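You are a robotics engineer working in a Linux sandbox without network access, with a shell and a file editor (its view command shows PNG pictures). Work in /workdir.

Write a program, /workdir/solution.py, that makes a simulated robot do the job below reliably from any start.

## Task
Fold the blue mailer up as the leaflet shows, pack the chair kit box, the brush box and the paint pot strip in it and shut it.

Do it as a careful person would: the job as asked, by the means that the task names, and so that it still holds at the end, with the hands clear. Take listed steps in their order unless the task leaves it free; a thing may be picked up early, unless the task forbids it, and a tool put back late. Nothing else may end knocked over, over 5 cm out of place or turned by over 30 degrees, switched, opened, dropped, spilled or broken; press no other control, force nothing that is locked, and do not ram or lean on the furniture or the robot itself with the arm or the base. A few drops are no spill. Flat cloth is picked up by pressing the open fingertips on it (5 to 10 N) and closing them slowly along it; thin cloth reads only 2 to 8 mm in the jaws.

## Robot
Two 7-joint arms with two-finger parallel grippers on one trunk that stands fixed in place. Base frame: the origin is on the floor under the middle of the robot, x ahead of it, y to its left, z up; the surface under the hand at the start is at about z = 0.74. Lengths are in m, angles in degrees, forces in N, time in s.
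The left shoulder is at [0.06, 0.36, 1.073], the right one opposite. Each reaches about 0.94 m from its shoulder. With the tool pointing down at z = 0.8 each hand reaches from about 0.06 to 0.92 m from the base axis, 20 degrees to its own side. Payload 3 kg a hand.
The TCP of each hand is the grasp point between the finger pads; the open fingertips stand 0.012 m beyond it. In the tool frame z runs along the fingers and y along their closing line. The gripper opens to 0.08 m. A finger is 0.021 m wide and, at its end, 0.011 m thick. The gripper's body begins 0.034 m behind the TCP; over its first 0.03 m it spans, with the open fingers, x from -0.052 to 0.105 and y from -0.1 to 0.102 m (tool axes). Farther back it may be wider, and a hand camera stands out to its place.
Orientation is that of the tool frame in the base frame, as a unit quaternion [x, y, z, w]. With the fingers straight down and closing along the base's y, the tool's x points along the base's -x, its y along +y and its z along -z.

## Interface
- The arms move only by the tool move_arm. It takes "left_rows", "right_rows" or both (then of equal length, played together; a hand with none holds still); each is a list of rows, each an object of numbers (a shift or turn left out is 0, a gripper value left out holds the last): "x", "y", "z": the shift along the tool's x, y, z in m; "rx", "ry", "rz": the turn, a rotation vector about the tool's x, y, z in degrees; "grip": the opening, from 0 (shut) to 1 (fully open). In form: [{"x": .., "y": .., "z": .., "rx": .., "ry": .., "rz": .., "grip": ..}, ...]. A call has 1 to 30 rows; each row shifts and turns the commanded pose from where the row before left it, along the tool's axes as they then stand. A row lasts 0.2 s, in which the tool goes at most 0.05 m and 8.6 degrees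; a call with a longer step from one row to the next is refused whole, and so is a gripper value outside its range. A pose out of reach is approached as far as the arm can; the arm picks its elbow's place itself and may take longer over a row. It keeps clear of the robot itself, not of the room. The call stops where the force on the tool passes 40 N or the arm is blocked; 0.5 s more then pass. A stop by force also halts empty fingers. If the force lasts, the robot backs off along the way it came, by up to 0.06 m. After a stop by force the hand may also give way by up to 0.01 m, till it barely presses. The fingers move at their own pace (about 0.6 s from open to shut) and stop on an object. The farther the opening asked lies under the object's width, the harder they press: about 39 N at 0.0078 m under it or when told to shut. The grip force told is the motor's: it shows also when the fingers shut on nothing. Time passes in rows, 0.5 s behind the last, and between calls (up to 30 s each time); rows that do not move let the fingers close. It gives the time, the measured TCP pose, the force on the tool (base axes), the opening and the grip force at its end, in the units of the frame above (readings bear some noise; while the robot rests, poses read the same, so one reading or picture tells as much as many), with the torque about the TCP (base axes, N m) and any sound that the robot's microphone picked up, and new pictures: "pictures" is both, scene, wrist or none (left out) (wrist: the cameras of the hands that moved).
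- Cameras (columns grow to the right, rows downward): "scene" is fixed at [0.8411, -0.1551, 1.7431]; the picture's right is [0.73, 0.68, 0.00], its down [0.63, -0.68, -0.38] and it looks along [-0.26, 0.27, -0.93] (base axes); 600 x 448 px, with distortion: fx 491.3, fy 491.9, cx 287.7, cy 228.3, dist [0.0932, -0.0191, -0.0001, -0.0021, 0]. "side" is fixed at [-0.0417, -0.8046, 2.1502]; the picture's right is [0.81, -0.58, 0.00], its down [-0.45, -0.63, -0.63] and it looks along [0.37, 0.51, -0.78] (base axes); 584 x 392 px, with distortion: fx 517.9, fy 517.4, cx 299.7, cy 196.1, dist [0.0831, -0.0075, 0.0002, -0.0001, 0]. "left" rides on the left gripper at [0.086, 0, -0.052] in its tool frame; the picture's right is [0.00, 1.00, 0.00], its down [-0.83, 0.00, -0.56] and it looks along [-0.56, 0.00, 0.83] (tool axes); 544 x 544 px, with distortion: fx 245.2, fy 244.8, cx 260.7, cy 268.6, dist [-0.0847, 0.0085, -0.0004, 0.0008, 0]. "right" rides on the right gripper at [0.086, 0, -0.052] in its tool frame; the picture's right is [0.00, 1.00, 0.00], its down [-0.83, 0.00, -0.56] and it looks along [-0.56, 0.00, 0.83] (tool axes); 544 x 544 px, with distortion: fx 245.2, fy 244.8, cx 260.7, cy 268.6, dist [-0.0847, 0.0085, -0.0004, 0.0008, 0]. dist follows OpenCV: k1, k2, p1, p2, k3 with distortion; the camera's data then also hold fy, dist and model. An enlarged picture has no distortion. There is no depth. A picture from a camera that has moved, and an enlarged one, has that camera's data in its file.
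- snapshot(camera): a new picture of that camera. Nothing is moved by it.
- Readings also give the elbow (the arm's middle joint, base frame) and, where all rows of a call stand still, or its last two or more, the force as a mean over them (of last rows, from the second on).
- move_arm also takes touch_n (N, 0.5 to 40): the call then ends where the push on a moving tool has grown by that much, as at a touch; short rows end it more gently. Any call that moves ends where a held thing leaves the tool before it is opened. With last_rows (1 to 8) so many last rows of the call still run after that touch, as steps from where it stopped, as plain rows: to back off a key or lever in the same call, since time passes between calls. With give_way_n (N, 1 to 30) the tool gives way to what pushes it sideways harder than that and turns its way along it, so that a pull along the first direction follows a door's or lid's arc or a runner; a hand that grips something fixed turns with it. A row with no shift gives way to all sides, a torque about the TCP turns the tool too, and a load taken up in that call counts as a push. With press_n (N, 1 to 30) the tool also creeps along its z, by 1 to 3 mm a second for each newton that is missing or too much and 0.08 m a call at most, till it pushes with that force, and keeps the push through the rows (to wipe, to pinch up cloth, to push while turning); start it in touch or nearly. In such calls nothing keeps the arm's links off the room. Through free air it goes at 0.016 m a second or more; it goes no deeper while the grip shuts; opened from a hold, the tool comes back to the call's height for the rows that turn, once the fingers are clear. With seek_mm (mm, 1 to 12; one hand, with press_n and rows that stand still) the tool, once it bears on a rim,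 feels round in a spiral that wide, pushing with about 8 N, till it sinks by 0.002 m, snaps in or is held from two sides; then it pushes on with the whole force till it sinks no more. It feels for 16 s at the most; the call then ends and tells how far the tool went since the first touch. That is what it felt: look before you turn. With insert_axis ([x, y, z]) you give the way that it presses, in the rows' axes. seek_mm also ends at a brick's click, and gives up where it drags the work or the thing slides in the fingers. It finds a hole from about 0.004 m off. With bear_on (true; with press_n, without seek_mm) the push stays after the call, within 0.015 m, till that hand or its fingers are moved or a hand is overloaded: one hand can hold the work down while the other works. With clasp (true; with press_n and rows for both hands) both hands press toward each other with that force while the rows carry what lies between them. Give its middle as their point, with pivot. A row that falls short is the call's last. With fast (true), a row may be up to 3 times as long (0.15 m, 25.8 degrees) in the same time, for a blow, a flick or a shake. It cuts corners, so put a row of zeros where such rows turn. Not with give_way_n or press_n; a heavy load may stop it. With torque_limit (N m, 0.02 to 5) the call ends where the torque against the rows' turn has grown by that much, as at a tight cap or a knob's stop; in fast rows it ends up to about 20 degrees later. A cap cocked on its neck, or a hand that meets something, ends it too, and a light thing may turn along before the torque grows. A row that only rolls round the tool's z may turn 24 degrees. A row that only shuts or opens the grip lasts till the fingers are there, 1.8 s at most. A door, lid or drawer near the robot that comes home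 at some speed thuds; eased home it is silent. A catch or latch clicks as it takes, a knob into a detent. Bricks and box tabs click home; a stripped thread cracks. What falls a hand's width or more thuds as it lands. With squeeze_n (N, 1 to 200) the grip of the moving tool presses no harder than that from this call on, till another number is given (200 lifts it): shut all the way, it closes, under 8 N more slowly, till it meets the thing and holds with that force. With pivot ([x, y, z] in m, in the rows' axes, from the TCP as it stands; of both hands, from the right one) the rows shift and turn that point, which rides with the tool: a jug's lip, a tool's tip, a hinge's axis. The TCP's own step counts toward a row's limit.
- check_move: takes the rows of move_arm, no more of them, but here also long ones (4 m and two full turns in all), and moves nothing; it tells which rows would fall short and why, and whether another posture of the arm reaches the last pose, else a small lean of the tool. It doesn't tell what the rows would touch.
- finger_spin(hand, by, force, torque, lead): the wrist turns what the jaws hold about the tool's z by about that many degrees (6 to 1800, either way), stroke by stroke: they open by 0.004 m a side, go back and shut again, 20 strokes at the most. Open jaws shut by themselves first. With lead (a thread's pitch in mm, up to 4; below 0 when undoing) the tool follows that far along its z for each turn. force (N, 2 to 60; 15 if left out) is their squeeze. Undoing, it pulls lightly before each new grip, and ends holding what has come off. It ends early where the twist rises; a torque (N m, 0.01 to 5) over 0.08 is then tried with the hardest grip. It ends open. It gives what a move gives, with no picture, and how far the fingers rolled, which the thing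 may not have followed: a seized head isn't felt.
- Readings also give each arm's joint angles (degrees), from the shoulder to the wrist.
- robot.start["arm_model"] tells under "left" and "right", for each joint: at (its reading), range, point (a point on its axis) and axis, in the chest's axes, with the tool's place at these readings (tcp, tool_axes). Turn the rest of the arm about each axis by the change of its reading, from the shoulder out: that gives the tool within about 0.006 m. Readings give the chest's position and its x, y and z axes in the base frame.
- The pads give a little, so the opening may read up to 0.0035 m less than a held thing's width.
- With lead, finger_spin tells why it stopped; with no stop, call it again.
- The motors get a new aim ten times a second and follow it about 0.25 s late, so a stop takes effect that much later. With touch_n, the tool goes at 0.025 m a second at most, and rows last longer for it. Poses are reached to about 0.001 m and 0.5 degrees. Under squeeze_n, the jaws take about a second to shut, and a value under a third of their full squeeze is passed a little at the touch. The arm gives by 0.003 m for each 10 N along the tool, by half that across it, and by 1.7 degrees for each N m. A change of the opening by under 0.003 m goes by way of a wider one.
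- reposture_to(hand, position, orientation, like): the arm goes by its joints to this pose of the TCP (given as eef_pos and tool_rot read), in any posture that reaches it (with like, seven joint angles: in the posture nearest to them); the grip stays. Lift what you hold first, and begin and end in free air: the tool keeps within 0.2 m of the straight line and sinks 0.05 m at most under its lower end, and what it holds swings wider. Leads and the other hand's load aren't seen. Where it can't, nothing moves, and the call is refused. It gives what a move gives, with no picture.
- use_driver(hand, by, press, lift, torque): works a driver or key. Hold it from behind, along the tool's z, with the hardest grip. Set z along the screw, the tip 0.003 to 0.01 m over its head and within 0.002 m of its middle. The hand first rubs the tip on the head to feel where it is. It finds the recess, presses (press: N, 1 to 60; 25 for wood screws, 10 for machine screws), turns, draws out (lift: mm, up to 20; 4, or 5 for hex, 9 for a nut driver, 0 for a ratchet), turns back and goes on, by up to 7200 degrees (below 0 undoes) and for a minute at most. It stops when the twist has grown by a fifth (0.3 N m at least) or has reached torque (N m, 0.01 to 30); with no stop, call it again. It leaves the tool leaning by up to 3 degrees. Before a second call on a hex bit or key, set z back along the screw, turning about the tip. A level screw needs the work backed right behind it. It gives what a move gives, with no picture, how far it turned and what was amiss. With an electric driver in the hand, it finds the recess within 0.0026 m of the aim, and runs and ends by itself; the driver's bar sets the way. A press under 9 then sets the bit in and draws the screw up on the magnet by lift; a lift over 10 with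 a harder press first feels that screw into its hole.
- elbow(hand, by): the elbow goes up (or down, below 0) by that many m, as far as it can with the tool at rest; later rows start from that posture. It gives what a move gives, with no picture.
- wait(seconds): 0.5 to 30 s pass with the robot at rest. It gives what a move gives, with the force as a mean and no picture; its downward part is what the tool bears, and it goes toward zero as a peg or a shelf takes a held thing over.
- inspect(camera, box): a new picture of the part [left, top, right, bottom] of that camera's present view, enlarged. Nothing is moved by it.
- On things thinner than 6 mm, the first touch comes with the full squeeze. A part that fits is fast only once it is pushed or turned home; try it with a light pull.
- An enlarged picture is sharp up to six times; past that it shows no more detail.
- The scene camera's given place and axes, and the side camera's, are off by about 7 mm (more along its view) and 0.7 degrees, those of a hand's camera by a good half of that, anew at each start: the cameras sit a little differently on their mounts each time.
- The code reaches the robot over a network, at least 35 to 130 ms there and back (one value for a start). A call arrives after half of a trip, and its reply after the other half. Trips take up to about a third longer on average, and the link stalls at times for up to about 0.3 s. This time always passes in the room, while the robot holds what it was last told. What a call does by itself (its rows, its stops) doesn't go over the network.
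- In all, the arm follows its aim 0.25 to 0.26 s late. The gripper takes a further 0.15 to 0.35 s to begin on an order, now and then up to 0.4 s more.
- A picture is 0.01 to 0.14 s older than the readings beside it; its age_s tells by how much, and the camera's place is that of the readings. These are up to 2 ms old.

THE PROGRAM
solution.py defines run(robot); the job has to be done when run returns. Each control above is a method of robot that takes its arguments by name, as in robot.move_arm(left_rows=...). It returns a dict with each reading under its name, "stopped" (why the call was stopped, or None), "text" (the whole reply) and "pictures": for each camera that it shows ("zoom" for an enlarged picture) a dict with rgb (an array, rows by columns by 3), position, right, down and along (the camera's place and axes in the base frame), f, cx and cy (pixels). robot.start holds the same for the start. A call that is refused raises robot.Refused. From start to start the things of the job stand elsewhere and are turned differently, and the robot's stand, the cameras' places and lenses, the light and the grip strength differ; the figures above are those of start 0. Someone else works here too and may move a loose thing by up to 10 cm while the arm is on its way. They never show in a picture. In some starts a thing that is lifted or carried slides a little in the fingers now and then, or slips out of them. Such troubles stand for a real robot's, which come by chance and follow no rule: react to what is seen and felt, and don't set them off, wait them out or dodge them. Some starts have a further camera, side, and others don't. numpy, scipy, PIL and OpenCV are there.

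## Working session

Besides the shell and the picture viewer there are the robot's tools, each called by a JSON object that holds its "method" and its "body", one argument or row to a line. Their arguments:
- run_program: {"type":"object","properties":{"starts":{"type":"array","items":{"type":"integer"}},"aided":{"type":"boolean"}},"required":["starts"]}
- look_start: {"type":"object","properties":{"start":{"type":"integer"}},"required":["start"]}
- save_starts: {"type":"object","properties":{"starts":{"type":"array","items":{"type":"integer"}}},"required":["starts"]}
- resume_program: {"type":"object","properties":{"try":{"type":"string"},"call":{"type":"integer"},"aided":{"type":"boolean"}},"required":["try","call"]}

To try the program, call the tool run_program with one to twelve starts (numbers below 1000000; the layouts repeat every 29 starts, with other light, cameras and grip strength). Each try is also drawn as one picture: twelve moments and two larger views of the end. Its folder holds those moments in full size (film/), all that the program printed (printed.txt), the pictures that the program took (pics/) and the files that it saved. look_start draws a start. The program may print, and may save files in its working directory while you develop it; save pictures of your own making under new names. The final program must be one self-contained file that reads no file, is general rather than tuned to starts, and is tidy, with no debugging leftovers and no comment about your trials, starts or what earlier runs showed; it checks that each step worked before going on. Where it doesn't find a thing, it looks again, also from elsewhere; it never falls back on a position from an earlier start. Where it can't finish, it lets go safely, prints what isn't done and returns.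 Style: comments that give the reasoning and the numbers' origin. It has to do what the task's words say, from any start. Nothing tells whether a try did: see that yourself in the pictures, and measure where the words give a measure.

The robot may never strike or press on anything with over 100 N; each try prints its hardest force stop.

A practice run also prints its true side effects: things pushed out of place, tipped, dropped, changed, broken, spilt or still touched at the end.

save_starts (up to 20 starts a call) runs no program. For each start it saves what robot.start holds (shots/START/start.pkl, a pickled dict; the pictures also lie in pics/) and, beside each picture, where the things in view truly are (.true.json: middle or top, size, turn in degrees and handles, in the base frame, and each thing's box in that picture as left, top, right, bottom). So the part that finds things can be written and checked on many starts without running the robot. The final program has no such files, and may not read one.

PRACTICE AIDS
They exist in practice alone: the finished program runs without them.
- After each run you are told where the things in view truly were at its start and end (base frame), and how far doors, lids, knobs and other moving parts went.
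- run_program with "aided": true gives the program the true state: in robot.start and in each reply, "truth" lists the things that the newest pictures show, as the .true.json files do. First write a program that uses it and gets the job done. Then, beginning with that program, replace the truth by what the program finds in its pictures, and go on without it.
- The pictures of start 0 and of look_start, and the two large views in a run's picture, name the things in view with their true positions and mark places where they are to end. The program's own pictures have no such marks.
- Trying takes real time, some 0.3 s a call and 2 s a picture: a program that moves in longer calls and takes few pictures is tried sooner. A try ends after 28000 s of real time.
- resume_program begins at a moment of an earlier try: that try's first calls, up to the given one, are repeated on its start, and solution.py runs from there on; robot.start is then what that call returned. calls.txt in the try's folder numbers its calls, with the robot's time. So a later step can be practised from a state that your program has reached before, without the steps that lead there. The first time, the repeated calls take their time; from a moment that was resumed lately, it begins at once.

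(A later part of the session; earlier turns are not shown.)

View /workdir/tmp/s.png

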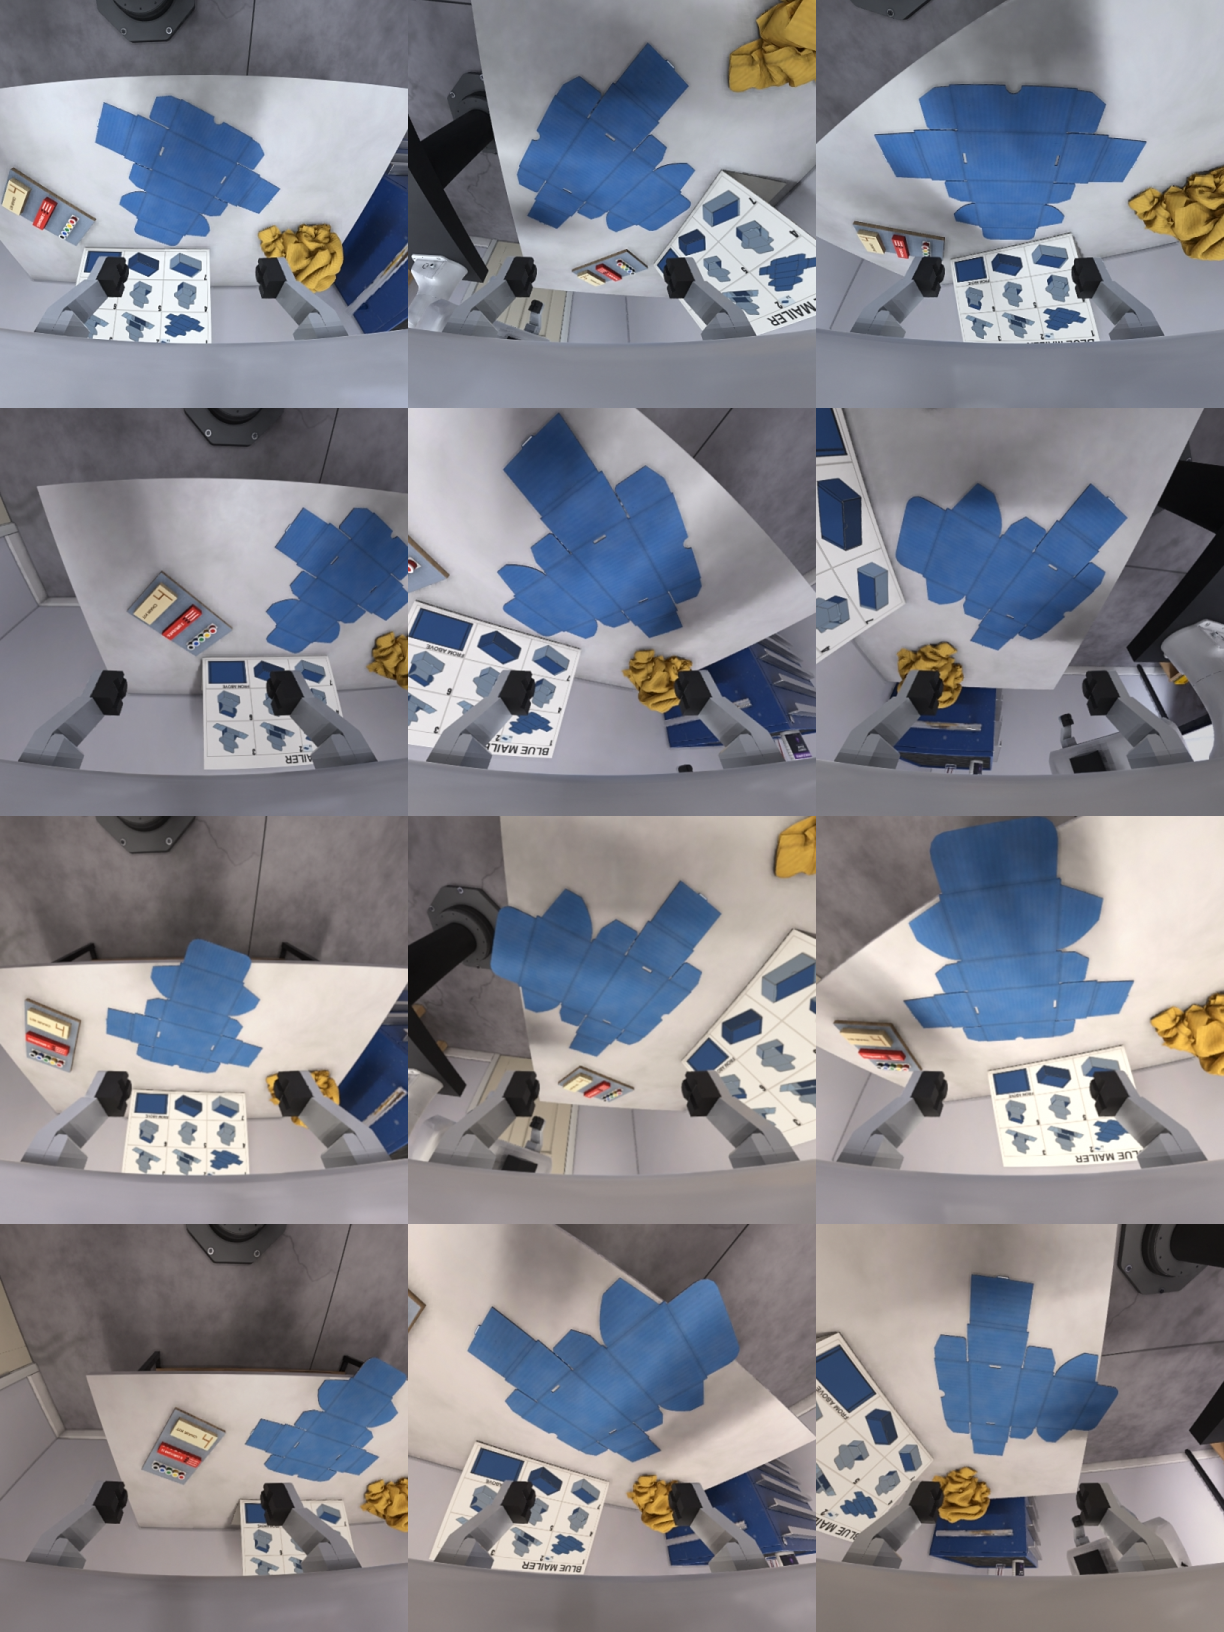

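```bash
cd /workdir; cat dev/rs2.py; cat dev/rsum; cat dev/lg; grep -n "REACH\|LOOK\|Trace\|Trouble" tmp/o27.txt | cut -c1-200 | head -20; sed -n 1,30p tmp/o27.txt | cut -c1-230
```

```text
import sys,time; sys.path.insert(0,'/workdir/dev')
from sim import Sim
import sim
for f in 'a_base b_card c_truth d_plan e_job z_dev'.split(): exec(compile(open(f'/workdir/dev/src/{f}.py').read(),f,'exec'))
import json
def layout(k):
    T={}
    for f in os.listdir(f'/workdir/shots/{k}/pics'):
        if f.endswith('true.json'): T.update({t['name']:t for t in json.load(open(f'/workdir/shots/{k}/pics/{f}'))['things']})
    m=T['blue mailer']; b=T.get('brush box') or T['packing board']
    return dict(edge=EDGES[tuple(m['centre'][:2])]/1000,c=m['centre'][:2],yaw=m['yaw'],start=k,board=(*b['centre'][:2],b['yaw']))
def begin(k,**kw):
    global S,job
    L={**layout(k),**kw}; S=Sim(items=True,**L); job=Job(S); EDGES[tuple(L['c'])]=L['edge']*1000
Job.check_pinch=lambda s,side,what: print("pinch",what,round(s.arms.gap(side),1))
exec(sys.stdin.read())
#!/usr/bin/env python3
import sys,re,ast
L=open(sys.argv[1]).read().split('\n'); cur='';agg={}
for l in L:
    if l.startswith('#'): cur=l.split()[1]
    m=re.search(r"peak (\d+) (\{.*\})?",l)
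    if m:
        a=agg.setdefault(cur,{}); a['pk']=max(a.get('pk',0),int(m[1]))
        for k,v in (ast.literal_eval(m[2]) if m[2] else {}).items(): a[k]=(max if k.startswith('REACH') else min)(a.get(k,v),v)
        for k in re.findall(r'(\S*(?:body|cyl|cam|board|L\w*/R[ts])\S*):(\d+)',l): a[k[0]]=max(a.get(k[0],0),int(k[1]))
for k,a in agg.items():
    a={x:v for x,v in a.items() if not(x=='pk' and v<30 or x=='armgap' and v>45 or x.startswith('low') and v>24)}
    if a: print(k,a)
print('\n'.join(l[:220] for l in L[-8:] if not l.startswith(('#','    '))))
#!/bin/bash
d=$(ls -d /workdir/runs/* | tail -${1:-1} | head -1); echo $d; sed -E 's/ [A-Z]+=-?[01]( |$)/ /g; s/ [A-Z]+=-?[01]( |$)/ /g' $d/log.txt | cut -c1-${2:-200}
92:         peak 1 {'armgap': 50, 'REACH right': 26}
94:         peak 1 {'REACH right': 30}
96:         peak 1 {'REACH right': 32}
98:         peak 0 {'REACH right': 34}
100:        Lt/table:1 Rt/table:1 peak 3 {'REACH right': 35, 'low left': 37}
102:        Lt/table:1 Rt/table:1 peak 3 {'REACH right': 35, 'low left': 39}
104:        Lt/RBE:1 Rt/LFE:1 Rt/LOW:1 peak 1 {'REACH right': 86, 'low left': 39, 'low right': -18, 'lim right j4': 6, 'lim right j2': 99}
106:         peak 0 {'REACH right': 138, 'lim right j2': 99, 'low left': 40, 'low right': -28}
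108:         peak 2 {'REACH right': 347, 'lim right j2': 99, 'low right': -53}
110:         peak 1 {'REACH right': 591, 'lim right j2': 99, 'low right': -54}
112:         peak 1 {'REACH right': 584, 'lim right j2': 99, 'low right': -27}
114:         peak 1 {'REACH right': 419, 'lim right j2': 99, 'low right': -40}
116:         peak 1 {'REACH right': 295, 'lim right j2': 99, 'low right': -43}
118:         peak 0 {'REACH right': 284, 'lim right j2': 99, 'armgap': 62, 'low right': -44}
120:        Lt/table:1 Rt/table:1 peak 3 {'REACH right': 270, 'lim right j2': 99, 'armgap': 58, 'low left': 37, 'low right': -45}
122:        Lt/table:1 Rt/table:1 peak 3 {'REACH right': 267, 'lim right j2': 99, 'armgap': 42, 'low left': 39, 'low right': -47}
124:        Lt/ROW:1 Rt/LOW:1 peak 1 {'REACH right': 245, 'lim right j2': 99, 'armgap': 46, 'low left': 39, 'low right': -55, 'lim right j4': 6}
126:         peak 0 {'lim right j4': 6, 'low left': 40, 'low right': 24, 'REACH right': 51}
128:         peak 2 {'REACH right': 348, 'lim right j2': 99, 'low right': -67}
130:         peak 1 {'REACH right': 590, 'lim right j2': 99, 'low right': -71}
#1 work L[500,230,350] F[0,0,0] g80.0 q[9,-16,7,133,2,63,15] R[500,-170,350] F[0,0,0] g80.0 q[17,-13,6,130,1,63,22]
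         peak 1 
#4 work L[707,349,292] F[0,0,0] g80.0 q[-1,18,0,100,10,60,-86] R[615,147,241] F[0,0,0] g80.0 q[31,35,15,87,-16,46,22]
         peak 2 
#7 work L[610,270,241] F[0,0,0] g80.0 q[8,3,0,134,8,30,-23] R[701,45,298] F[0,0,0] g80.0 q[12,38,26,74,-7,62,-45]
         peak 1 
#10 park R[-693,97,300] F[0,0,0] g80.0 q[-11,-21,2,145,1,55,-10]
         peak 2 
#11 drag L[0,47,30] F[0,0,0] g30.0 q[12,48,0,92,0,40,12]
         peak 2 
#12 drag L[0,47,19] F[0,0,0] g30.0 q[12,50,0,91,0,39,12]
         peak 0 
#13 drag L[0,47,15] F[0,0,5] g30.0 q[12,50,1,91,-1,38,13]
        Lt/BW:1 Lt/base:2 peak 5 {'low left': 40}
#14 drag L[-119,55,15] F[2,0,5] g30.0 q[20,49,3,94,-4,37,25]
        Lt/BW:3 Lt/LBE:6 Lt/LOW:4 Lt/base:4 Lt/base0:2 Lt/base01:2 peak 6 {'low left': 39}
#15 drag L[-120,55,133] F[0,0,0] g30.0 q[18,36,5,97,-4,47,25]
         peak 4 
#16 look_at_blank L[72,162,266] F[0,0,0] g30.0 q[-7,7,9,122,10,44,-55] R[-126,98,266] F[0,0,0] g80.0 q[25,35,18,83,-10,53,-6]
         peak 2 {'armgap': 58}
#19 park R[-693,97,300] F[0,0,0] g80.0 q[-6,-21,-4,145,-2,55,-8]
         peak 2 
#20 drag L[0,47,30] F[0,0,0] g30.0 q[14,48,-2,92,2,40,11]
         peak 1 
#21 drag L[0,47,19] F[0,0,0] g30.0 q[13,50,-1,91,1,39,12]
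         peak 0 
#22 drag L[0,47,15] F[0,0,5] g30.0 q[12,50,0,91,0,38,12]
        Lt/BW:1 Lt/base:2 peak 5 {'low left': 40}
#23 drag L[-119,55,15] F[2,0,5] g30.0 q[20,49,3,94,-3,37,24]
        Lt/BW:3 Lt/LBE:6 Lt/LOW:4 Lt/base:4 Lt/base0:2 Lt/base01:1 peak 6 {'low left': 39}
```

```bash
cd /workdir; dev/build truth
```

```text
(no output)
```

{"method": "run_program", "body": {
  "starts": [25,6,27],
  "aided": true
}}

```text
start 25: the program ran to its end; ended at 22 s after 19 calls; force stops 1, the hardest at 40 N; side effects: mailer left front ear is still touched; mailer right back ear is still touched; picture: runs/059_start25/film.png
truly, at the start (base frame, m): blue mailer middle [0.596, 0.073, 0.741], turned -99.0 degrees; chair kit box middle [0.525, -0.408, 0.76], turned -6.0 degrees; blue mailer inside top [0.6, 0.073, 0.743], turned -99.0 degrees; brush box middle [0.534, -0.324, 0.76], turned -6.0 degrees; paint pot strip middle [0.542, -0.249, 0.76], turned -6.0 degrees; blue mailer left back ear middle [0.694, 0.167, 0.741], turned to 0.0 degrees (shut 90.0, open 0.0); blue mailer left outer wall middle [0.614, 0.194, 0.741], turned to -0.0 degrees (shut 90.0, open 0.0); blue mailer back wall middle [0.68, 0.061, 0.741], turned to -0.0 degrees (shut 90.0, open 0.0); blue mailer left wall top middle [0.619, 0.231, 0.741], turned to -0.0 degrees (shut 90.0, open 0.0); blue mailer left front ear middle [0.529, 0.192, 0.741], turned to -0.0 degrees (shut 90.0, open 0.0); blue mailer left inner wall middle [0.625, 0.266, 0.741], turned to -0.0 degrees (shut 90.0, open 0.0); blue mailer left lid wing middle [0.777, 0.149, 0.741], turned to 0.0 degrees (shut 90.0, open 0.0); blue mailer front wall middle [0.512, 0.086, 0.741], turned to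 0.0 degrees (shut 90.0, open 0.0); blue mailer lid middle [0.762, 0.048, 0.741], turned to -0.0 degrees (shut 90.0, open 0.0); blue mailer right back ear middle [0.662, -0.045, 0.741], turned to 0.0 degrees (shut 90.0, open 0.0); blue mailer right outer wall middle [0.578, -0.047, 0.741], turned to -0.0 degrees (shut 90.0, open 0.0)
truly, at the end (base frame, m): blue mailer middle [0.539, 0.127, 0.742], turned -92.0 degrees; chair kit box middle [0.525, -0.408, 0.76], turned -6.0 degrees; blue mailer inside top [0.543, 0.127, 0.743], turned -92.0 degrees; brush box middle [0.534, -0.324, 0.76], turned -6.0 degrees; paint pot strip middle [0.542, -0.249, 0.76], turned -6.0 degrees; blue mailer left front ear middle [0.459, 0.238, 0.742], turned to 0.4 degrees (shut 90.0, open 0.0); blue mailer right back ear middle [0.618, 0.016, 0.742], turned to 0.1 degrees (shut 90.0, open 0.0); blue mailer right wall top middle [0.533, -0.032, 0.742], turned to 0.1 degrees (shut 90.0, open 0.0); blue mailer right outer wall middle [0.534, 0.005, 0.742], turned to 0.1 degrees (shut 90.0, open 0.0); blue mailer left wall top middle [0.545, 0.286, 0.742], turned to 0.0 degrees (shut 90.0, open 0.0); blue mailer left outer wall middle [0.543, 0.249, 0.742], turned to 0.0 degrees (shut 90.0, open 0.0); blue mailer right inner wall middle [0.531, -0.068, 0.742], turned to 0.0 degrees (shut 90.0, open 0.0); blue mailer left inner wall middle [0.546, 0.322, 0.742], turned to 0.0 degrees (shut 90.0, open 0.0); blue mailer right lid wing middle [0.703, 0.019, 0.742], turned to 0.1 degrees (shut 90.0, open 0.0); blue mailer front wall middle [0.454, 0.13, 0.742], turned to 0.0 degrees (shut 90.0, open 0.0); blue mailer back wall middle [0.624, 0.124, 0.741], turned to 0.0 degrees (shut 90.0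, open 0.0)
truly, parts that move: blue mailer left back ear turns from 90 (shut) to 0 (open) degrees: 0 at the start, 0 to 0 on the way, 0 at the end; blue mailer left outer wall turns from 90 (shut) to 0 (open) degrees: -0 at the start, -0 to -0 on the way, 0 at the end; blue mailer back wall turns from 90 (shut) to 0 (open) degrees: -0 at the start, -0 to -0 on the way, 0 at the end; blue mailer left wall top turns from 90 (shut) to 0 (open) degrees: -0 at the start, -0 to -0 on the way, 0 at the end; blue mailer left front ear turns from 90 (shut) to 0 (open) degrees: -0 at the start, -0 to 0.6 on the way, 0.4 at the end; blue mailer left inner wall turns from 90 (shut) to 0 (open) degrees: -0 at the start, -0 to -0 on the way, 0 at the end; blue mailer left lid wing turns from 90 (shut) to 0 (open) degrees: 0 at the start, 0 to 0 on the way, 0 at the end; blue mailer front wall turns from 90 (shut) to 0 (open) degrees: 0 at the start, 0 to 0 on the way, 0 at the end

start 6: the program ran to its end; ended at 245 s after 122 calls; force stops 0; side effects: paint tee is still touched; picture: runs/059_start6/film.png
truly, at the start (base frame, m): blue mailer middle [0.583, 0.299, 0.741], turned -120.0 degrees; chair kit box middle [0.639, -0.038, 0.76], turned 86.0 degrees; blue mailer inside top [0.587, 0.297, 0.743], turned -120.0 degrees; brush box middle [0.554, -0.032, 0.76], turned 86.0 degrees; paint pot strip middle [0.479, -0.026, 0.76], turned 86.0 degrees; blue mailer left front ear middle [0.566, 0.434, 0.741], turned to -0.0 degrees (shut 90.0, open 0.0); blue mailer front wall middle [0.51, 0.342, 0.741], turned to 0.0 degrees (shut 90.0, open 0.0); blue mailer left outer wall middle [0.645, 0.404, 0.741], turned to -0.0 degrees (shut 90.0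, open 0.0); blue mailer left wall top middle [0.664, 0.436, 0.741], turned to -0.0 degrees (shut 90.0, open 0.0); packing board middle [0.554, -0.032, 0.746], turned 86.0 degrees; blue mailer left inner wall middle [0.682, 0.467, 0.741], turned to -0.0 degrees (shut 90.0, open 0.0); blue mailer right front ear middle [0.457, 0.248, 0.741], turned to -0.0 degrees (shut 90.0, open 0.0); blue mailer left back ear middle [0.71, 0.35, 0.741], turned to 0.0 degrees (shut 90.0, open 0.0); blue mailer back wall middle [0.657, 0.256, 0.741], turned to -0.0 degrees (shut 90.0, open 0.0); blue mailer right outer wall middle [0.522, 0.194, 0.741], turned to -0.0 degrees (shut 90.0, open 0.0); blue mailer right inner wall middle [0.485, 0.131, 0.741], turned to -0.0 degrees (shut 90.0, open 0.0)
truly, at the end (base frame, m): blue mailer middle [0.547, 0.3, 0.741], turned -90.0 degrees; chair kit box middle [0.639, -0.038, 0.76], turned 86.0 degrees; blue mailer inside top [0.551, 0.3, 0.743], turned -90.0 degrees; brush box middle [0.554, -0.032, 0.76], turned 86.0 degrees; paint pot strip middle [0.479, -0.026, 0.76], turned 86.0 degrees; blue mailer left lid wing middle [0.687, 0.402, 0.801], turned to 0.5 degrees (shut 90.0, open 0.0); blue mailer tuck flap middle [0.758, 0.3, 0.828], turned to 39.0 degrees (shut 90.0, open 0.0); blue mailer lid middle [0.688, 0.3, 0.801], turned to -47.7 degrees (shut 90.0, open 0.0); blue mailer left back ear middle [0.618, 0.408, 0.767], turned to -1.0 degrees (shut 90.0, open 0.0); blue mailer right inner wall middle [0.547, 0.163, 0.826], turned to 17.0 degrees (shut 90.0, open 0.0); blue mailer back wall middle [0.618, 0.3, 0.769], turned to 54.1 degrees (shut 90.0, open 0.0); blue mailer left outer wall middle [0.547, 0.422, 0.742], turned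 to 0.3 degrees (shut 90.0, open 0.0); blue mailer left wall top middle [0.547, 0.459, 0.742], turned to 1.1 degrees (shut 90.0, open 0.0); blue mailer right wall top middle [0.547, 0.162, 0.79], turned to 33.9 degrees (shut 90.0, open 0.0); blue mailer left inner wall middle [0.547, 0.495, 0.743], turned to -0.0 degrees (shut 90.0, open 0.0); yellow painting t-shirt middle [0.862, 0.663, 0.781]
truly, parts that move: blue mailer left front ear turns from 90 (shut) to 0 (open) degrees: -0 at the start, -23.4 to 0.6 on the way, -8 at the end; blue mailer front wall turns from 90 (shut) to 0 (open) degrees: 0 at the start, -13.8 to 147.9 on the way, 82.7 at the end; blue mailer left outer wall turns from 90 (shut) to 0 (open) degrees: -0 at the start, -0.2 to 0.5 on the way, 0.3 at the end; blue mailer left wall top turns from 90 (shut) to 0 (open) degrees: -0 at the start, -0 to 1.4 on the way, 1.1 at the end; blue mailer left inner wall turns from 90 (shut) to 0 (open) degrees: -0 at the start, -0 to -0 on the way, -0 at the end; blue mailer right front ear turns from 90 (shut) to 0 (open) degrees: -0 at the start, -23.3 to 89.4 on the way, 84.3 at the end; blue mailer left back ear turns from 90 (shut) to 0 (open) degrees: 0 at the start, -1.1 to 0.1 on the way, -1 at the end; blue mailer back wall turns from 90 (shut) to 0 (open) degrees: -0 at the start, -0 to 135.5 on the way, 54.1 at the end

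start 27: the program ran to its end; ended at 31 s after 20 calls; force stops 0; side effects: none; picture: runs/059_start27/film.png
truly, at the start (base frame, m): blue mailer middle [0.776, 0.199, 0.741], turned 72.0 degrees; chair kit box middle [0.7, -0.176, 0.76], turned -119.0 degrees; blue mailer inside top [0.772, 0.2, 0.743], turned 72.0 degrees; brush box middle [0.774, -0.217, 0.76], turned -119.0 degrees; paint pot strip middle [0.84, -0.253, 0.76], turned -119.0 degrees; blue mailer tuck flap middle [0.54, 0.277, 0.741], turned to -0.0 degrees (shut 90.0, open 0.0); blue mailer left lid wing middle [0.584, 0.155, 0.741], turned to 0.0 degrees (shut 90.0, open 0.0); blue mailer lid middle [0.616, 0.252, 0.741], turned to -0.0 degrees (shut 90.0, open 0.0); blue mailer right lid wing middle [0.648, 0.348, 0.741], turned to 0.0 degrees (shut 90.0, open 0.0); blue mailer left back ear middle [0.663, 0.123, 0.741], turned to 0.0 degrees (shut 90.0, open 0.0); blue mailer back wall middle [0.695, 0.225, 0.741], turned to -0.0 degrees (shut 90.0, open 0.0); packing board middle [0.774, -0.217, 0.746], turned -119.0 degrees; blue mailer left inner wall middle [0.715, 0.014, 0.741], turned to -0.0 degrees (shut 90.0, open 0.0); blue mailer right back ear middle [0.73, 0.327, 0.741], turned to 0.0 degrees (shut 90.0, open 0.0); blue mailer left outer wall middle [0.737, 0.083, 0.741], turned to -0.0 degrees (shut 90.0, open 0.0); blue mailer left wall top middle [0.726, 0.048, 0.741], turned to -0.0 degrees (shut 90.0, open 0.0)
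truly, at the end (base frame, m): blue mailer middle [0.767, 0.169, 0.742], turned 71.0 degrees; chair kit box middle [0.7, -0.176, 0.76], turned -119.0 degrees; blue mailer inside top [0.763, 0.17, 0.743], turned 71.0 degrees; brush box middle [0.774, -0.217, 0.76], turned -119.0 degrees; paint pot strip middle [0.84, -0.253, 0.76], turned -119.0 degrees; blue mailer right back ear middle [0.723, 0.298, 0.742], turned to 0.0 degrees (shut 90.0, open 0.0); blue mailer left front ear middle [0.81, 0.04, 0.742], turned to 0.0 degrees (shut 90.0, open 0.0); blue mailer left wall top middle [0.715, 0.019, 0.742], turned to 0.1 degrees (shut 90.0, open 0.0); blue mailer right wall top middle [0.818, 0.319, 0.742], turned to 0.0 degrees (shut 90.0, open 0.0); blue mailer left outer wall middle [0.727, 0.054, 0.742], turned to -0.0 degrees (shut 90.0, open 0.0); blue mailer right outer wall middle [0.806, 0.285, 0.742], turned to 0.0 degrees (shut 90.0, open 0.0); blue mailer right inner wall middle [0.83, 0.353, 0.742], turned to 0.0 degrees (shut 90.0, open 0.0); blue mailer left inner wall middle [0.703, -0.015, 0.742], turned to 0.0 degrees (shut 90.0, open 0.0); blue mailer right lid wing middle [0.641, 0.32, 0.742], turned to 0.1 degrees (shut 90.0, open 0.0); blue mailer back wall middle [0.686, 0.197, 0.742], turned to 0.0 degrees (shut 90.0, open 0.0); blue mailer front wall middle [0.847, 0.142, 0.742], turned to 0.2 degrees (shut 90.0, open 0.0)
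truly, parts that move: blue mailer tuck flap turns from 90 (shut) to 0 (open) degrees: -0 at the start, -0 to -0 on the way, -0 at the end; blue mailer left lid wing turns from 90 (shut) to 0 (open) degrees: 0 at the start, 0 to 0 on the way, 0 at the end; blue mailer lid turns from 90 (shut) to 0 (open) degrees: -0 at the start, -0 to -0 on the way, -0 at the end; blue mailer right lid wing turns from 90 (shut) to 0 (open) degrees: 0 at the start, 0 to 0.1 on the way, 0.1 at the end; blue mailer left back ear turns from 90 (shut) to 0 (open) degrees: 0 at the start, 0 to 0 on the way, -0 at the end; blue mailer back wall turns from 90 (shut) to 0 (open) degrees: -0 at the start, -0 to -0 on the way, 0 at the end; blue mailer left inner wall turns from 90 (shut) to 0 (open) degrees: -0 at the start, -0 to -0 on the way, 0 at the end; blue mailer right back ear turns from 90 (shut) to 0 (open) degrees: 0 at the start, 0 to 0 on the way, 0 at the end
```

```bash
cd /workdir; for k in 25 6 27; do echo == $k; grep -v '^#' runs/059_start$k/log.txt | cut -c1-220 | tail -40; done
```

```text
== 25
LOOK 1 survey:  | 596 73 -99.0
LOOK 2 calib:  | 596 73 -99.0
LOOK 3 calib:  | 596 73 -99.0
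LOOK 4 hover:  | 596 73 -99.0
  !! stopped in row 7 (right hand): the force on the tool passed its limit at 40 N (the readings are from after the stop); the commanded pose is now the measured one
e "solution.py", line 1114, in MAIN
    def MAIN(job): job.work()
                   ~~~~~~~~^^
  File "solution.py", line 1029, in work
    self.bring_blank()
    ~~~~~~~~~~~~~~~~^^
  File "solution.py", line 613, in bring_blank
    self.carry(*plan)
    ~~~~~~~~~~^^^^^^^
  File "solution.py", line 597, in carry
    arms.together({side: [ROOM.local_pose(frame.pose(corner(side, 0.7, 0.8))) for frame in frames]
    ~~~~~~~~~~~~~^^^^^^^^^^^^^^^^^^^^^^^^^^^^^^^^^^^^^^^^^^^^^^^^^^^^^^^^^^^^^^^^^^^^^^^^^^^^^^^^^
                   for side in NAME}, step=20, turn=5.1, frame=ROOM)
                   ^^^^^^^^^^^^^^^^^^^^^^^^^^^^^^^^^^^^^^^^^^^^^^^^^
  File "solution.py", line 203, in together
    raise Trouble(stop)
<run_path>.Trouble: stopped in row 7 (right hand): the force on the tool passed its limit at 40 N (the readings are from after the stop); the commanded pose is now the measured one

END  | 539 127 -92.0
== 6
LOOK 1 survey:  | 583 299 -120.0
LOOK 2 calib:  | 583 299 -120.0
LOOK 3 calib:  | 583 299 -120.0
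LOOK 4 hover:  | 583 299 -120.0
LOOK 5 blank:  | 486 300 -91.0
LOOK 6 box: BW=49 FW=79 | 545 299 -90.0
LOOK 7 box: BW=61 FW=79 L=-44 | 546 300 -90.0
LOOK 8 box: FW=82 LFE=-8 RFE=-8 | 547 301 -89.0
LOOK 9 box: BW=48 FW=90 LFE=-8 RBE=80 RFE=84 | 548 301 -89.0
LOOK 10 box: LFE=-8 RBE=80 RFE=84 RIW=17 ROW=43 RWT=34 | 547 300 -90.0
  !! left hand out of reach, approached as far as the arm can: row 5 (row 5: the arm is stretched; short by 0.012 m and 0.0 degrees)
~^^^^^
  File "solution.py", line 1114, in MAIN
    def MAIN(job): job.work()
                   ~~~~~~~~^^
  File "solution.py", line 1040, in work
    self.lock_first_side(RIGHT)
    ~~~~~~~~~~~~~~~~~~~~^^^^^^^
  File "solution.py", line 876, in lock_first_side
    self.take_tuck(-side)
    ~~~~~~~~~~~~~~^^^^^^^
  File "solution.py", line 688, in take_tuck
    arms.go(side, aside(side), grip.moved(x=side * 140, y=-30, z=50).opened(80), grip.moved(x=side * 70), grip,
    ~~~~~~~^^^^^^^^^^^^^^^^^^^^^^^^^^^^^^^^^^^^^^^^^^^^^^^^^^^^^^^^^^^^^^^^^^^^^^^^^^^^^^^^^^^^^^^^^^^^^^^^^^^^
            step=30)
            ^^^^^^^^
  File "solution.py", line 211, in go
    return self.together({side: poses}, **options)
           ~~~~~~~~~~~~~^^^^^^^^^^^^^^^^^^^^^^^^^^
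  File "solution.py", line 205, in together
    raise Trouble('a pose was out of reach')
<run_path>.Trouble: a pose was out of reach

END BW=54 L=-48 RIW=17 RWT=34 TF=39 | 547 300 -90.0
== 27
LOOK 1 survey:  | 776 199 72.0
LOOK 2 calib:  | 776 199 72.0
LOOK 3 calib:  | 776 199 72.0
LOOK 4 blank:  | 767 169 71.0
  !! right hand out of reach, approached as far as the arm can: row 18 (row 18: the arm is stretched; short by 0.007 m and 2.0 degrees)
  File "solution.py", line 613, in bring_blank
    self.carry(*plan)
    ~~~~~~~~~~^^^^^^^
  File "solution.py", line 587, in carry
    self.turn_wrists({side: blank.pose(corner(side, 12, 130)) for side in NAME})
    ~~~~~~~~~~~~~~~~^^^^^^^^^^^^^^^^^^^^^^^^^^^^^^^^^^^^^^^^^^^^^^^^^^^^^^^^^^^^
  File "solution.py", line 605, in turn_wrists
    self.arms.together({side: [Pose(ROOM.local((goal.p + self.arms.aim[side].p) / 2), rot(Z, 45) @ axes(-Z, Y)),
    ~~~~~~~~~~~~~~~~~~^^^^^^^^^^^^^^^^^^^^^^^^^^^^^^^^^^^^^^^^^^^^^^^^^^^^^^^^^^^^^^^^^^^^^^^^^^^^^^^^^^^^^^^^^^
                               ROOM.local_pose(goal)] for side, goal in goals.items()}, frame=ROOM)
                               ^^^^^^^^^^^^^^^^^^^^^^^^^^^^^^^^^^^^^^^^^^^^^^^^^^^^^^^^^^^^^^^^^^^^
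  File "solution.py", line 205, in together
    raise Trouble('a pose was out of reach')
<run_path>.Trouble: a pose was out of reach

END  | 767 169 71.0
```

```bash
cd /workdir; grep '^#' runs/059_start25/log.txt | tail -9 | cut -c1-200; echo; grep '^#' runs/059_start6/log.txt | cut -c1-130 | sed -n '5,200p' | awk 'NR%3==0'; grep '^#' runs/059_start27/log.txt | tail -3 | cut -c1-200; ls -la --time-style=full-iso runs/059_start*/log.txt runs/059_start*/look001* | awk '{print $7,$9}'
```

```text
#4 work L[618,200,291] F[0,0,0] g80.1 q[15,6,-1,118,10,53,-72] R[527,-2,241] F[0,0,0] g79.9 q[16,8,22,128,-9,30,14]
#7 work L[521,122,240] F[1,0,0] g80.1 q[21,-3,6,142,-1,27,4] R[653,-71,291] F[0,0,0] g79.9 q[0,22,27,99,-2,59,-69]
#10 turn_wrists L[-155,-75,143] F[-1,-2,0] g80.1 q[9,10,5,137,-1,33,5] R[155,76,141] F[0,0,0] g79.9 q[7,32,20,105,-15,46,-47]
#11 carry L[-156,-78,51] F[1,0,0] g0.2 q[10,23,3,136,-4,20,8] R[155,76,53] F[0,1,0] g0.1 q[9,41,17,104,-18,37,-45]
#14 carry L[-156,-75,30] F[0,0,0] g0.2 q[11,27,3,135,-4,18,8] R[154,75,31] F[0,-1,0] g0.1 q[9,44,16,103,-19,35,-45]
#15 carry L[-156,-75,16] F[0,1,0] g0.2 q[10,29,3,134,-4,16,8] R[155,76,16] F[0,0,0] g0.1 q[10,46,15,102,-19,35,-44]
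#16 carry L[-156,-75,12] F[-1,0,1] g0.2 q[10,30,3,134,-4,16,8] R[155,76,12] F[1,0,2] g0.1 q[10,46,15,102,-19,34,-44]
#17 carry L[-143,-65,12] F[-1,0,0] g0.2 q[12,31,2,132,-5,17,10] R[144,65,12] F[1,1,2] g0.1 q[11,46,15,103,-20,34,-43]
#18 carry L[-177,-156,13] F[-1,-1,0] g0.2 q[11,23,1,150,-2,7,14] R[89,21,12] F[1,1,0] g8.3 q[16,46,17,103,-22,34,-43]

#15 carry L[-156,-76,17] F[-1,0,1] g0.2 q[-18,34,6,125,-9,22,-35] R[155,75,17] F[0,0,0] g0.0 q[33,54,13,85,-16,43,-8]
#18 carry L[-42,-216,12] F[-1,-1,0] g0.2 q[-13,20,0,158,0,1,-13] R[141,41,13] F[1,1,0] g0.0 q[32,56,18,84,-22,44,-31]
#21 look_at_blank L[-104,-39,266] F[0,0,0] g0.2 q[0,-27,-10,158,8,43,-64] R[105,-40,265] F[-1,-1,0] g0.0 q[37,21,21,105,-12,44,13]
#26 pin L[-51,9,24] F[0,-1,0] g0.2 q[2,28,-7,132,40,49,20]
#29 pin L[-51,8,18] F[1,-2,26] g0.2 q[2,29,-7,132,41,48,19]
#32 raise_walls R[63,-96,6] F[0,1,0] g48.0 q[65,51,2,95,-74,42,38]
#35 raise_walls L[-50,5,70] F[0,0,0] g0.2 q[3,20,-9,134,36,52,23]
#38 pin L[-66,203,19] F[0,-2,5] g0.2 q[-1,52,-7,86,33,67,33]
#41 pin L[-66,203,18] F[1,0,24] g0.2 q[-1,52,-7,87,33,66,32]
#44 lift_off L[-242,-20,226] F[0,0,0] g0.2 q[-18,-1,-13,135,23,62,-46]
#47 raise_walls R[62,-61,59] F[1,0,3] g2.7 q[41,50,21,88,-36,43,-8]
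#50 slide_to R[62,-62,59] F[1,0,4] g2.7 q[40,53,21,83,-36,45,-13]
#54 take_tuck L[-200,162,213] F[0,0,-1] g80.1 q[-28,59,-5,66,74,116,91]
#57 swing L[-61,139,188] F[-2,7,18] g2.2 q[-18,47,-3,91,77,104,90]
#60 drop_tuck L[-60,179,153] F[-1,0,-1] g63.6 q[-19,57,0,78,76,103,60]
#64 overfold_front L[-240,-20,230] F[1,0,1] g79.6 q[-16,6,-13,126,26,63,-44]
#67 pin L[-147,-11,18] F[1,-2,7] g0.0 q[-7,32,-10,127,54,47,28]
#70 pin L[-147,-11,18] F[0,-3,24] g0.0 q[-7,32,-10,127,54,46,27]
#73 let_go R[141,-19,291] F[-1,0,-1] g31.7 q[24,23,27,101,-8,43,-10]
#76 overfold_front R[45,-22,50] F[-2,-3,5] g0.0 q[43,58,12,75,-4,38,51]
#79 overfold_front R[47,-85,116] F[1,1,0] g0.0 q[45,44,13,90,-3,38,55]
#82 look L[-141,-20,295] F[1,1,-1] g80.4 q[-7,-12,-7,139,20,51,-89] R[141,-21,296] F[1,0,0] g79.6 q[24,22,26,102,-7,42,-11]
#87 hold L[-58,-58,58] F[0,1,0] g2.9 q[1,17,-6,144,67,35,-157]
#90 fold_ear R[195,109,35] F[0,-1,0] g43.5 q[24,58,15,80,8,33,24]
#93 fold_ear R[194,-77,44] F[0,0,0] g43.6 q[28,38,20,119,13,11,28]
#96 fold_ears R[178,-25,179] F[0,0,0] g43.5 q[28,27,17,110,13,31,31]
#100 slide_to L[-59,-52,58] F[1,-1,3] g2.9 q[-4,21,-12,138,51,44,-150]
#103 raise_side L[-58,-38,108] F[-1,0,0] g2.9 q[-4,14,-13,137,45,48,-143]
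#106 bear_down L[-59,-51,58] F[-1,0,8] g2.9 q[-6,21,-11,137,52,45,-151]
#109 raise_side R[226,-12,149] F[-1,0,0] g0.3 q[18,36,30,107,74,21,61]
#112 slide_to L[-58,-52,58] F[-1,1,4] g2.9 q[-1,19,-5,141,57,38,-147]
#115 let_go L[-58,-59,58] F[0,0,0] g32.0 q[-2,17,-2,144,67,33,-158]
#120 take_tuck L[-202,189,146] F[0,0,0] g80.1 q[-31,86,5,29,69,118,100]
#15 drag L[-119,55,133] F[0,0,0] g29.6 q[26,36,-5,97,4,47,20]
#16 look_at_blank L[71,161,267] F[0,-1,-1] g29.6 q[3,7,0,122,12,44,-56] R[-125,95,267] F[0,-1,0] g80.0 q[18,37,26,82,-16,54,-3]
#19 turn_wrists L[156,76,142] F[0,-1,0] g29.6 q[14,38,-15,94,11,50,66] R[-154,-69,145] F[0,0,0] g80.0 q[21,75,19,27,-18,80,-40]
14:55:58.185343235 runs/059_start25/log.txt
14:55:25.210512575 runs/059_start25/look001_survey.pkl
14:56:07.601343559 runs/059_start27/log.txt
14:55:25.503359920 runs/059_start27/look001_survey.pkl
15:02:29.785356731 runs/059_start6/log.txt
14:55:26.239865960 runs/059_start6/look001_survey.pkl
```

View /workdir/runs/059_start6/film.png

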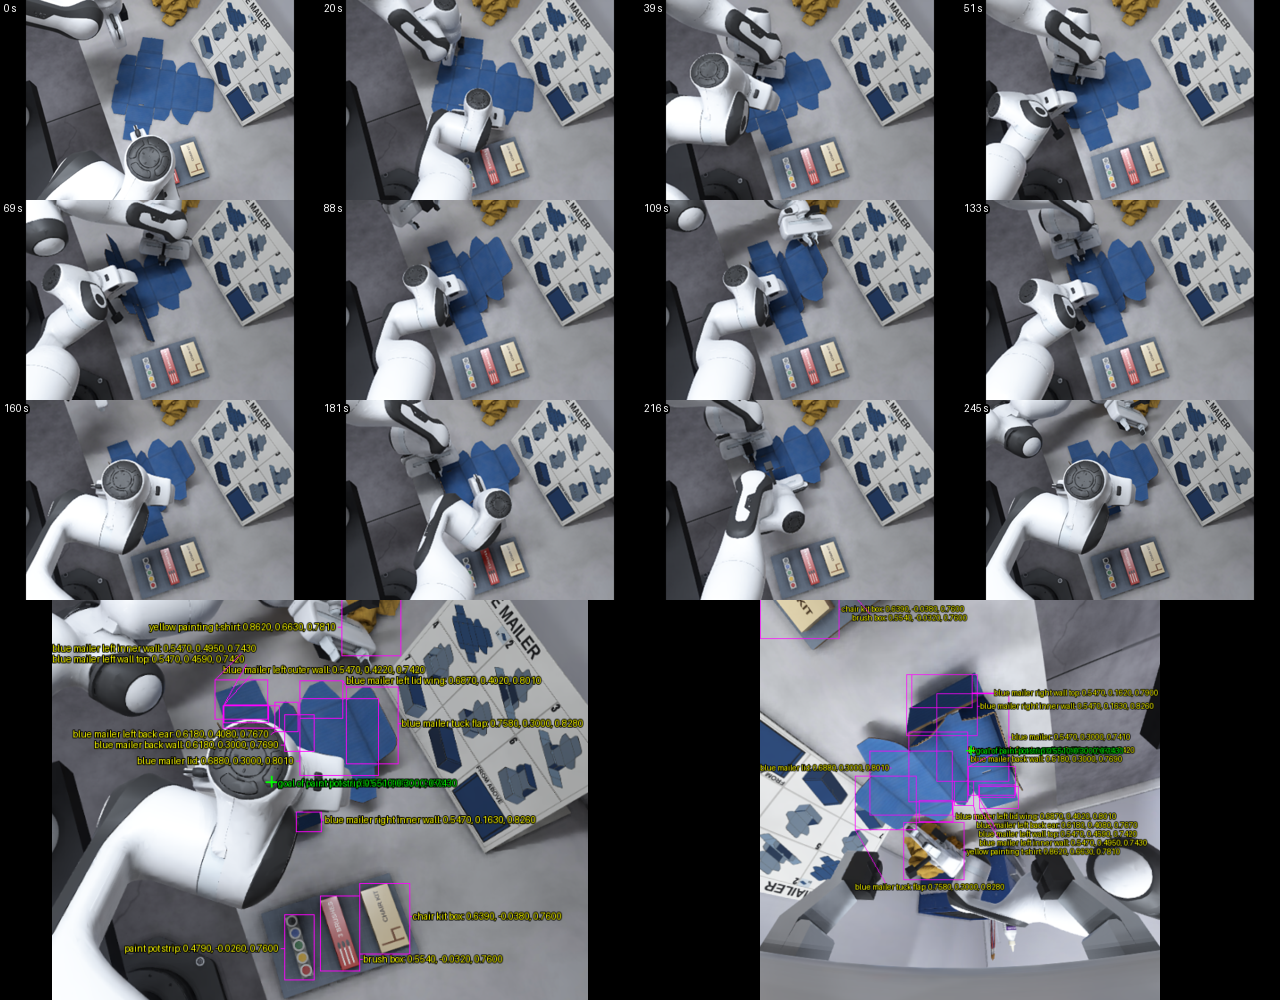

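```bash
cd /workdir; ls runs/059_start25/film; tail -4 runs/059_start25/calls.txt | cut -c1-900; grep -n "def cage" -A32 dev/ch.py | head -60
```

```text
00_0s.png
01_0s.png
02_5s.png
03_5s.png
04_5s.png
05_13s.png
06_13s.png
07_20s.png
08_20s.png
09_20s.png
10_22s.png
11_22s.png
16 17.8 s move_arm
17 19.5 s move_arm
18 21.7 s move_arm
19 21.8 s snapshot
153:def cage(b,M,N,sy,z=0.8):
154-    """two fingertips in opposite notches carry the blank from M to N"""
155-    da=wrap(N.yaw-M.yaw); c0,c1=M.P(0,47,0),N.P(0,47,0)
156-    def at(u): R=rot(Z,M.yaw+da*u); return Fr(c0+(c1-c0)*u-R@Y*0.047,M.yaw+da*u)
157-    s=1 if (at(0.5).R@[143,63.7*sy,0])[1]>0 else -1
158-    arg={h:(s*g,s*g*sy,int(np.round((psi-at(0.5).yaw)/90))) for h,g,psi in(('left',1,30),('right',-1,75))}
159-    both=lambda f,**k: b.play({h:f(h) for h in arg},**k)
160-    both(lambda h:b.path(h,[notch(M,*arg[h],14,120)+(0,),notch(M,*arg[h],14,20)]))
161-    both(lambda h:b.path(h,[notch(M,*arg[h],14,5)],step=0.008))
162-    both(lambda h:[b.cmd[h]]*4,press_n=3)
163-    for h in arg: b.show(h,'table',M); b.sync(h)
164-    both(lambda h:[notch(M,*arg[h],14,z)]*2+b.line(notch(M,*arg[h],14,z),notch(M,*arg[h],0.7,z),step=0.004))
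165-    for h in arg: b.show(h,'caged',M)
166-    see(b,'caged','side')
167-    n=int(max(abs(da)/4,np.linalg.norm(c1-c0)/0.012,3))
168-    U=np.linspace(0,1,n+1)[1:]
169-    for V in np.array_split(U,3):
170-        both(lambda h:[notch(at(u),*arg[h],0.7,z) for u in V])
171-        for h in arg: b.show(h,'moved',at(V[-1]))
172-    both(lambda h:b.path(h,[notch(N,*arg[h],6,z+1),notch(N,*arg[h],10,25)],step=0.008)+b.line(notch(N,*arg[h],10,25),notch(N,*arg[h],40,130)))
173-    see(b,'carried','side')
174-def bring(b,where,E,y0):
175-    for k in range(4):
176-        M=where(); d=wrap(M.yaw+90); best=None
177-        for sy in(1,-1):
178-            lam=(d+24*sy+90)%180-90
179-            if abs(lam)>70: continue
180-            turn=np.clip(lam-d,-70,70)-lam
181-            cost=(round(abs(d+turn)),max(abs(lam),abs(lam+turn)))
182-            if best is None or cost<best[0]: best=(cost,sy,turn)
183-        cost,sy,turn=best; yaw=M.yaw+turn; print('bring',d,best)
184-        cage(b,M,Fr(np.array([E+0.129,y0,0.74])-rot(Z,yaw)@Y*0.047,yaw),sy)
185-        if cost[0]==0: return
```

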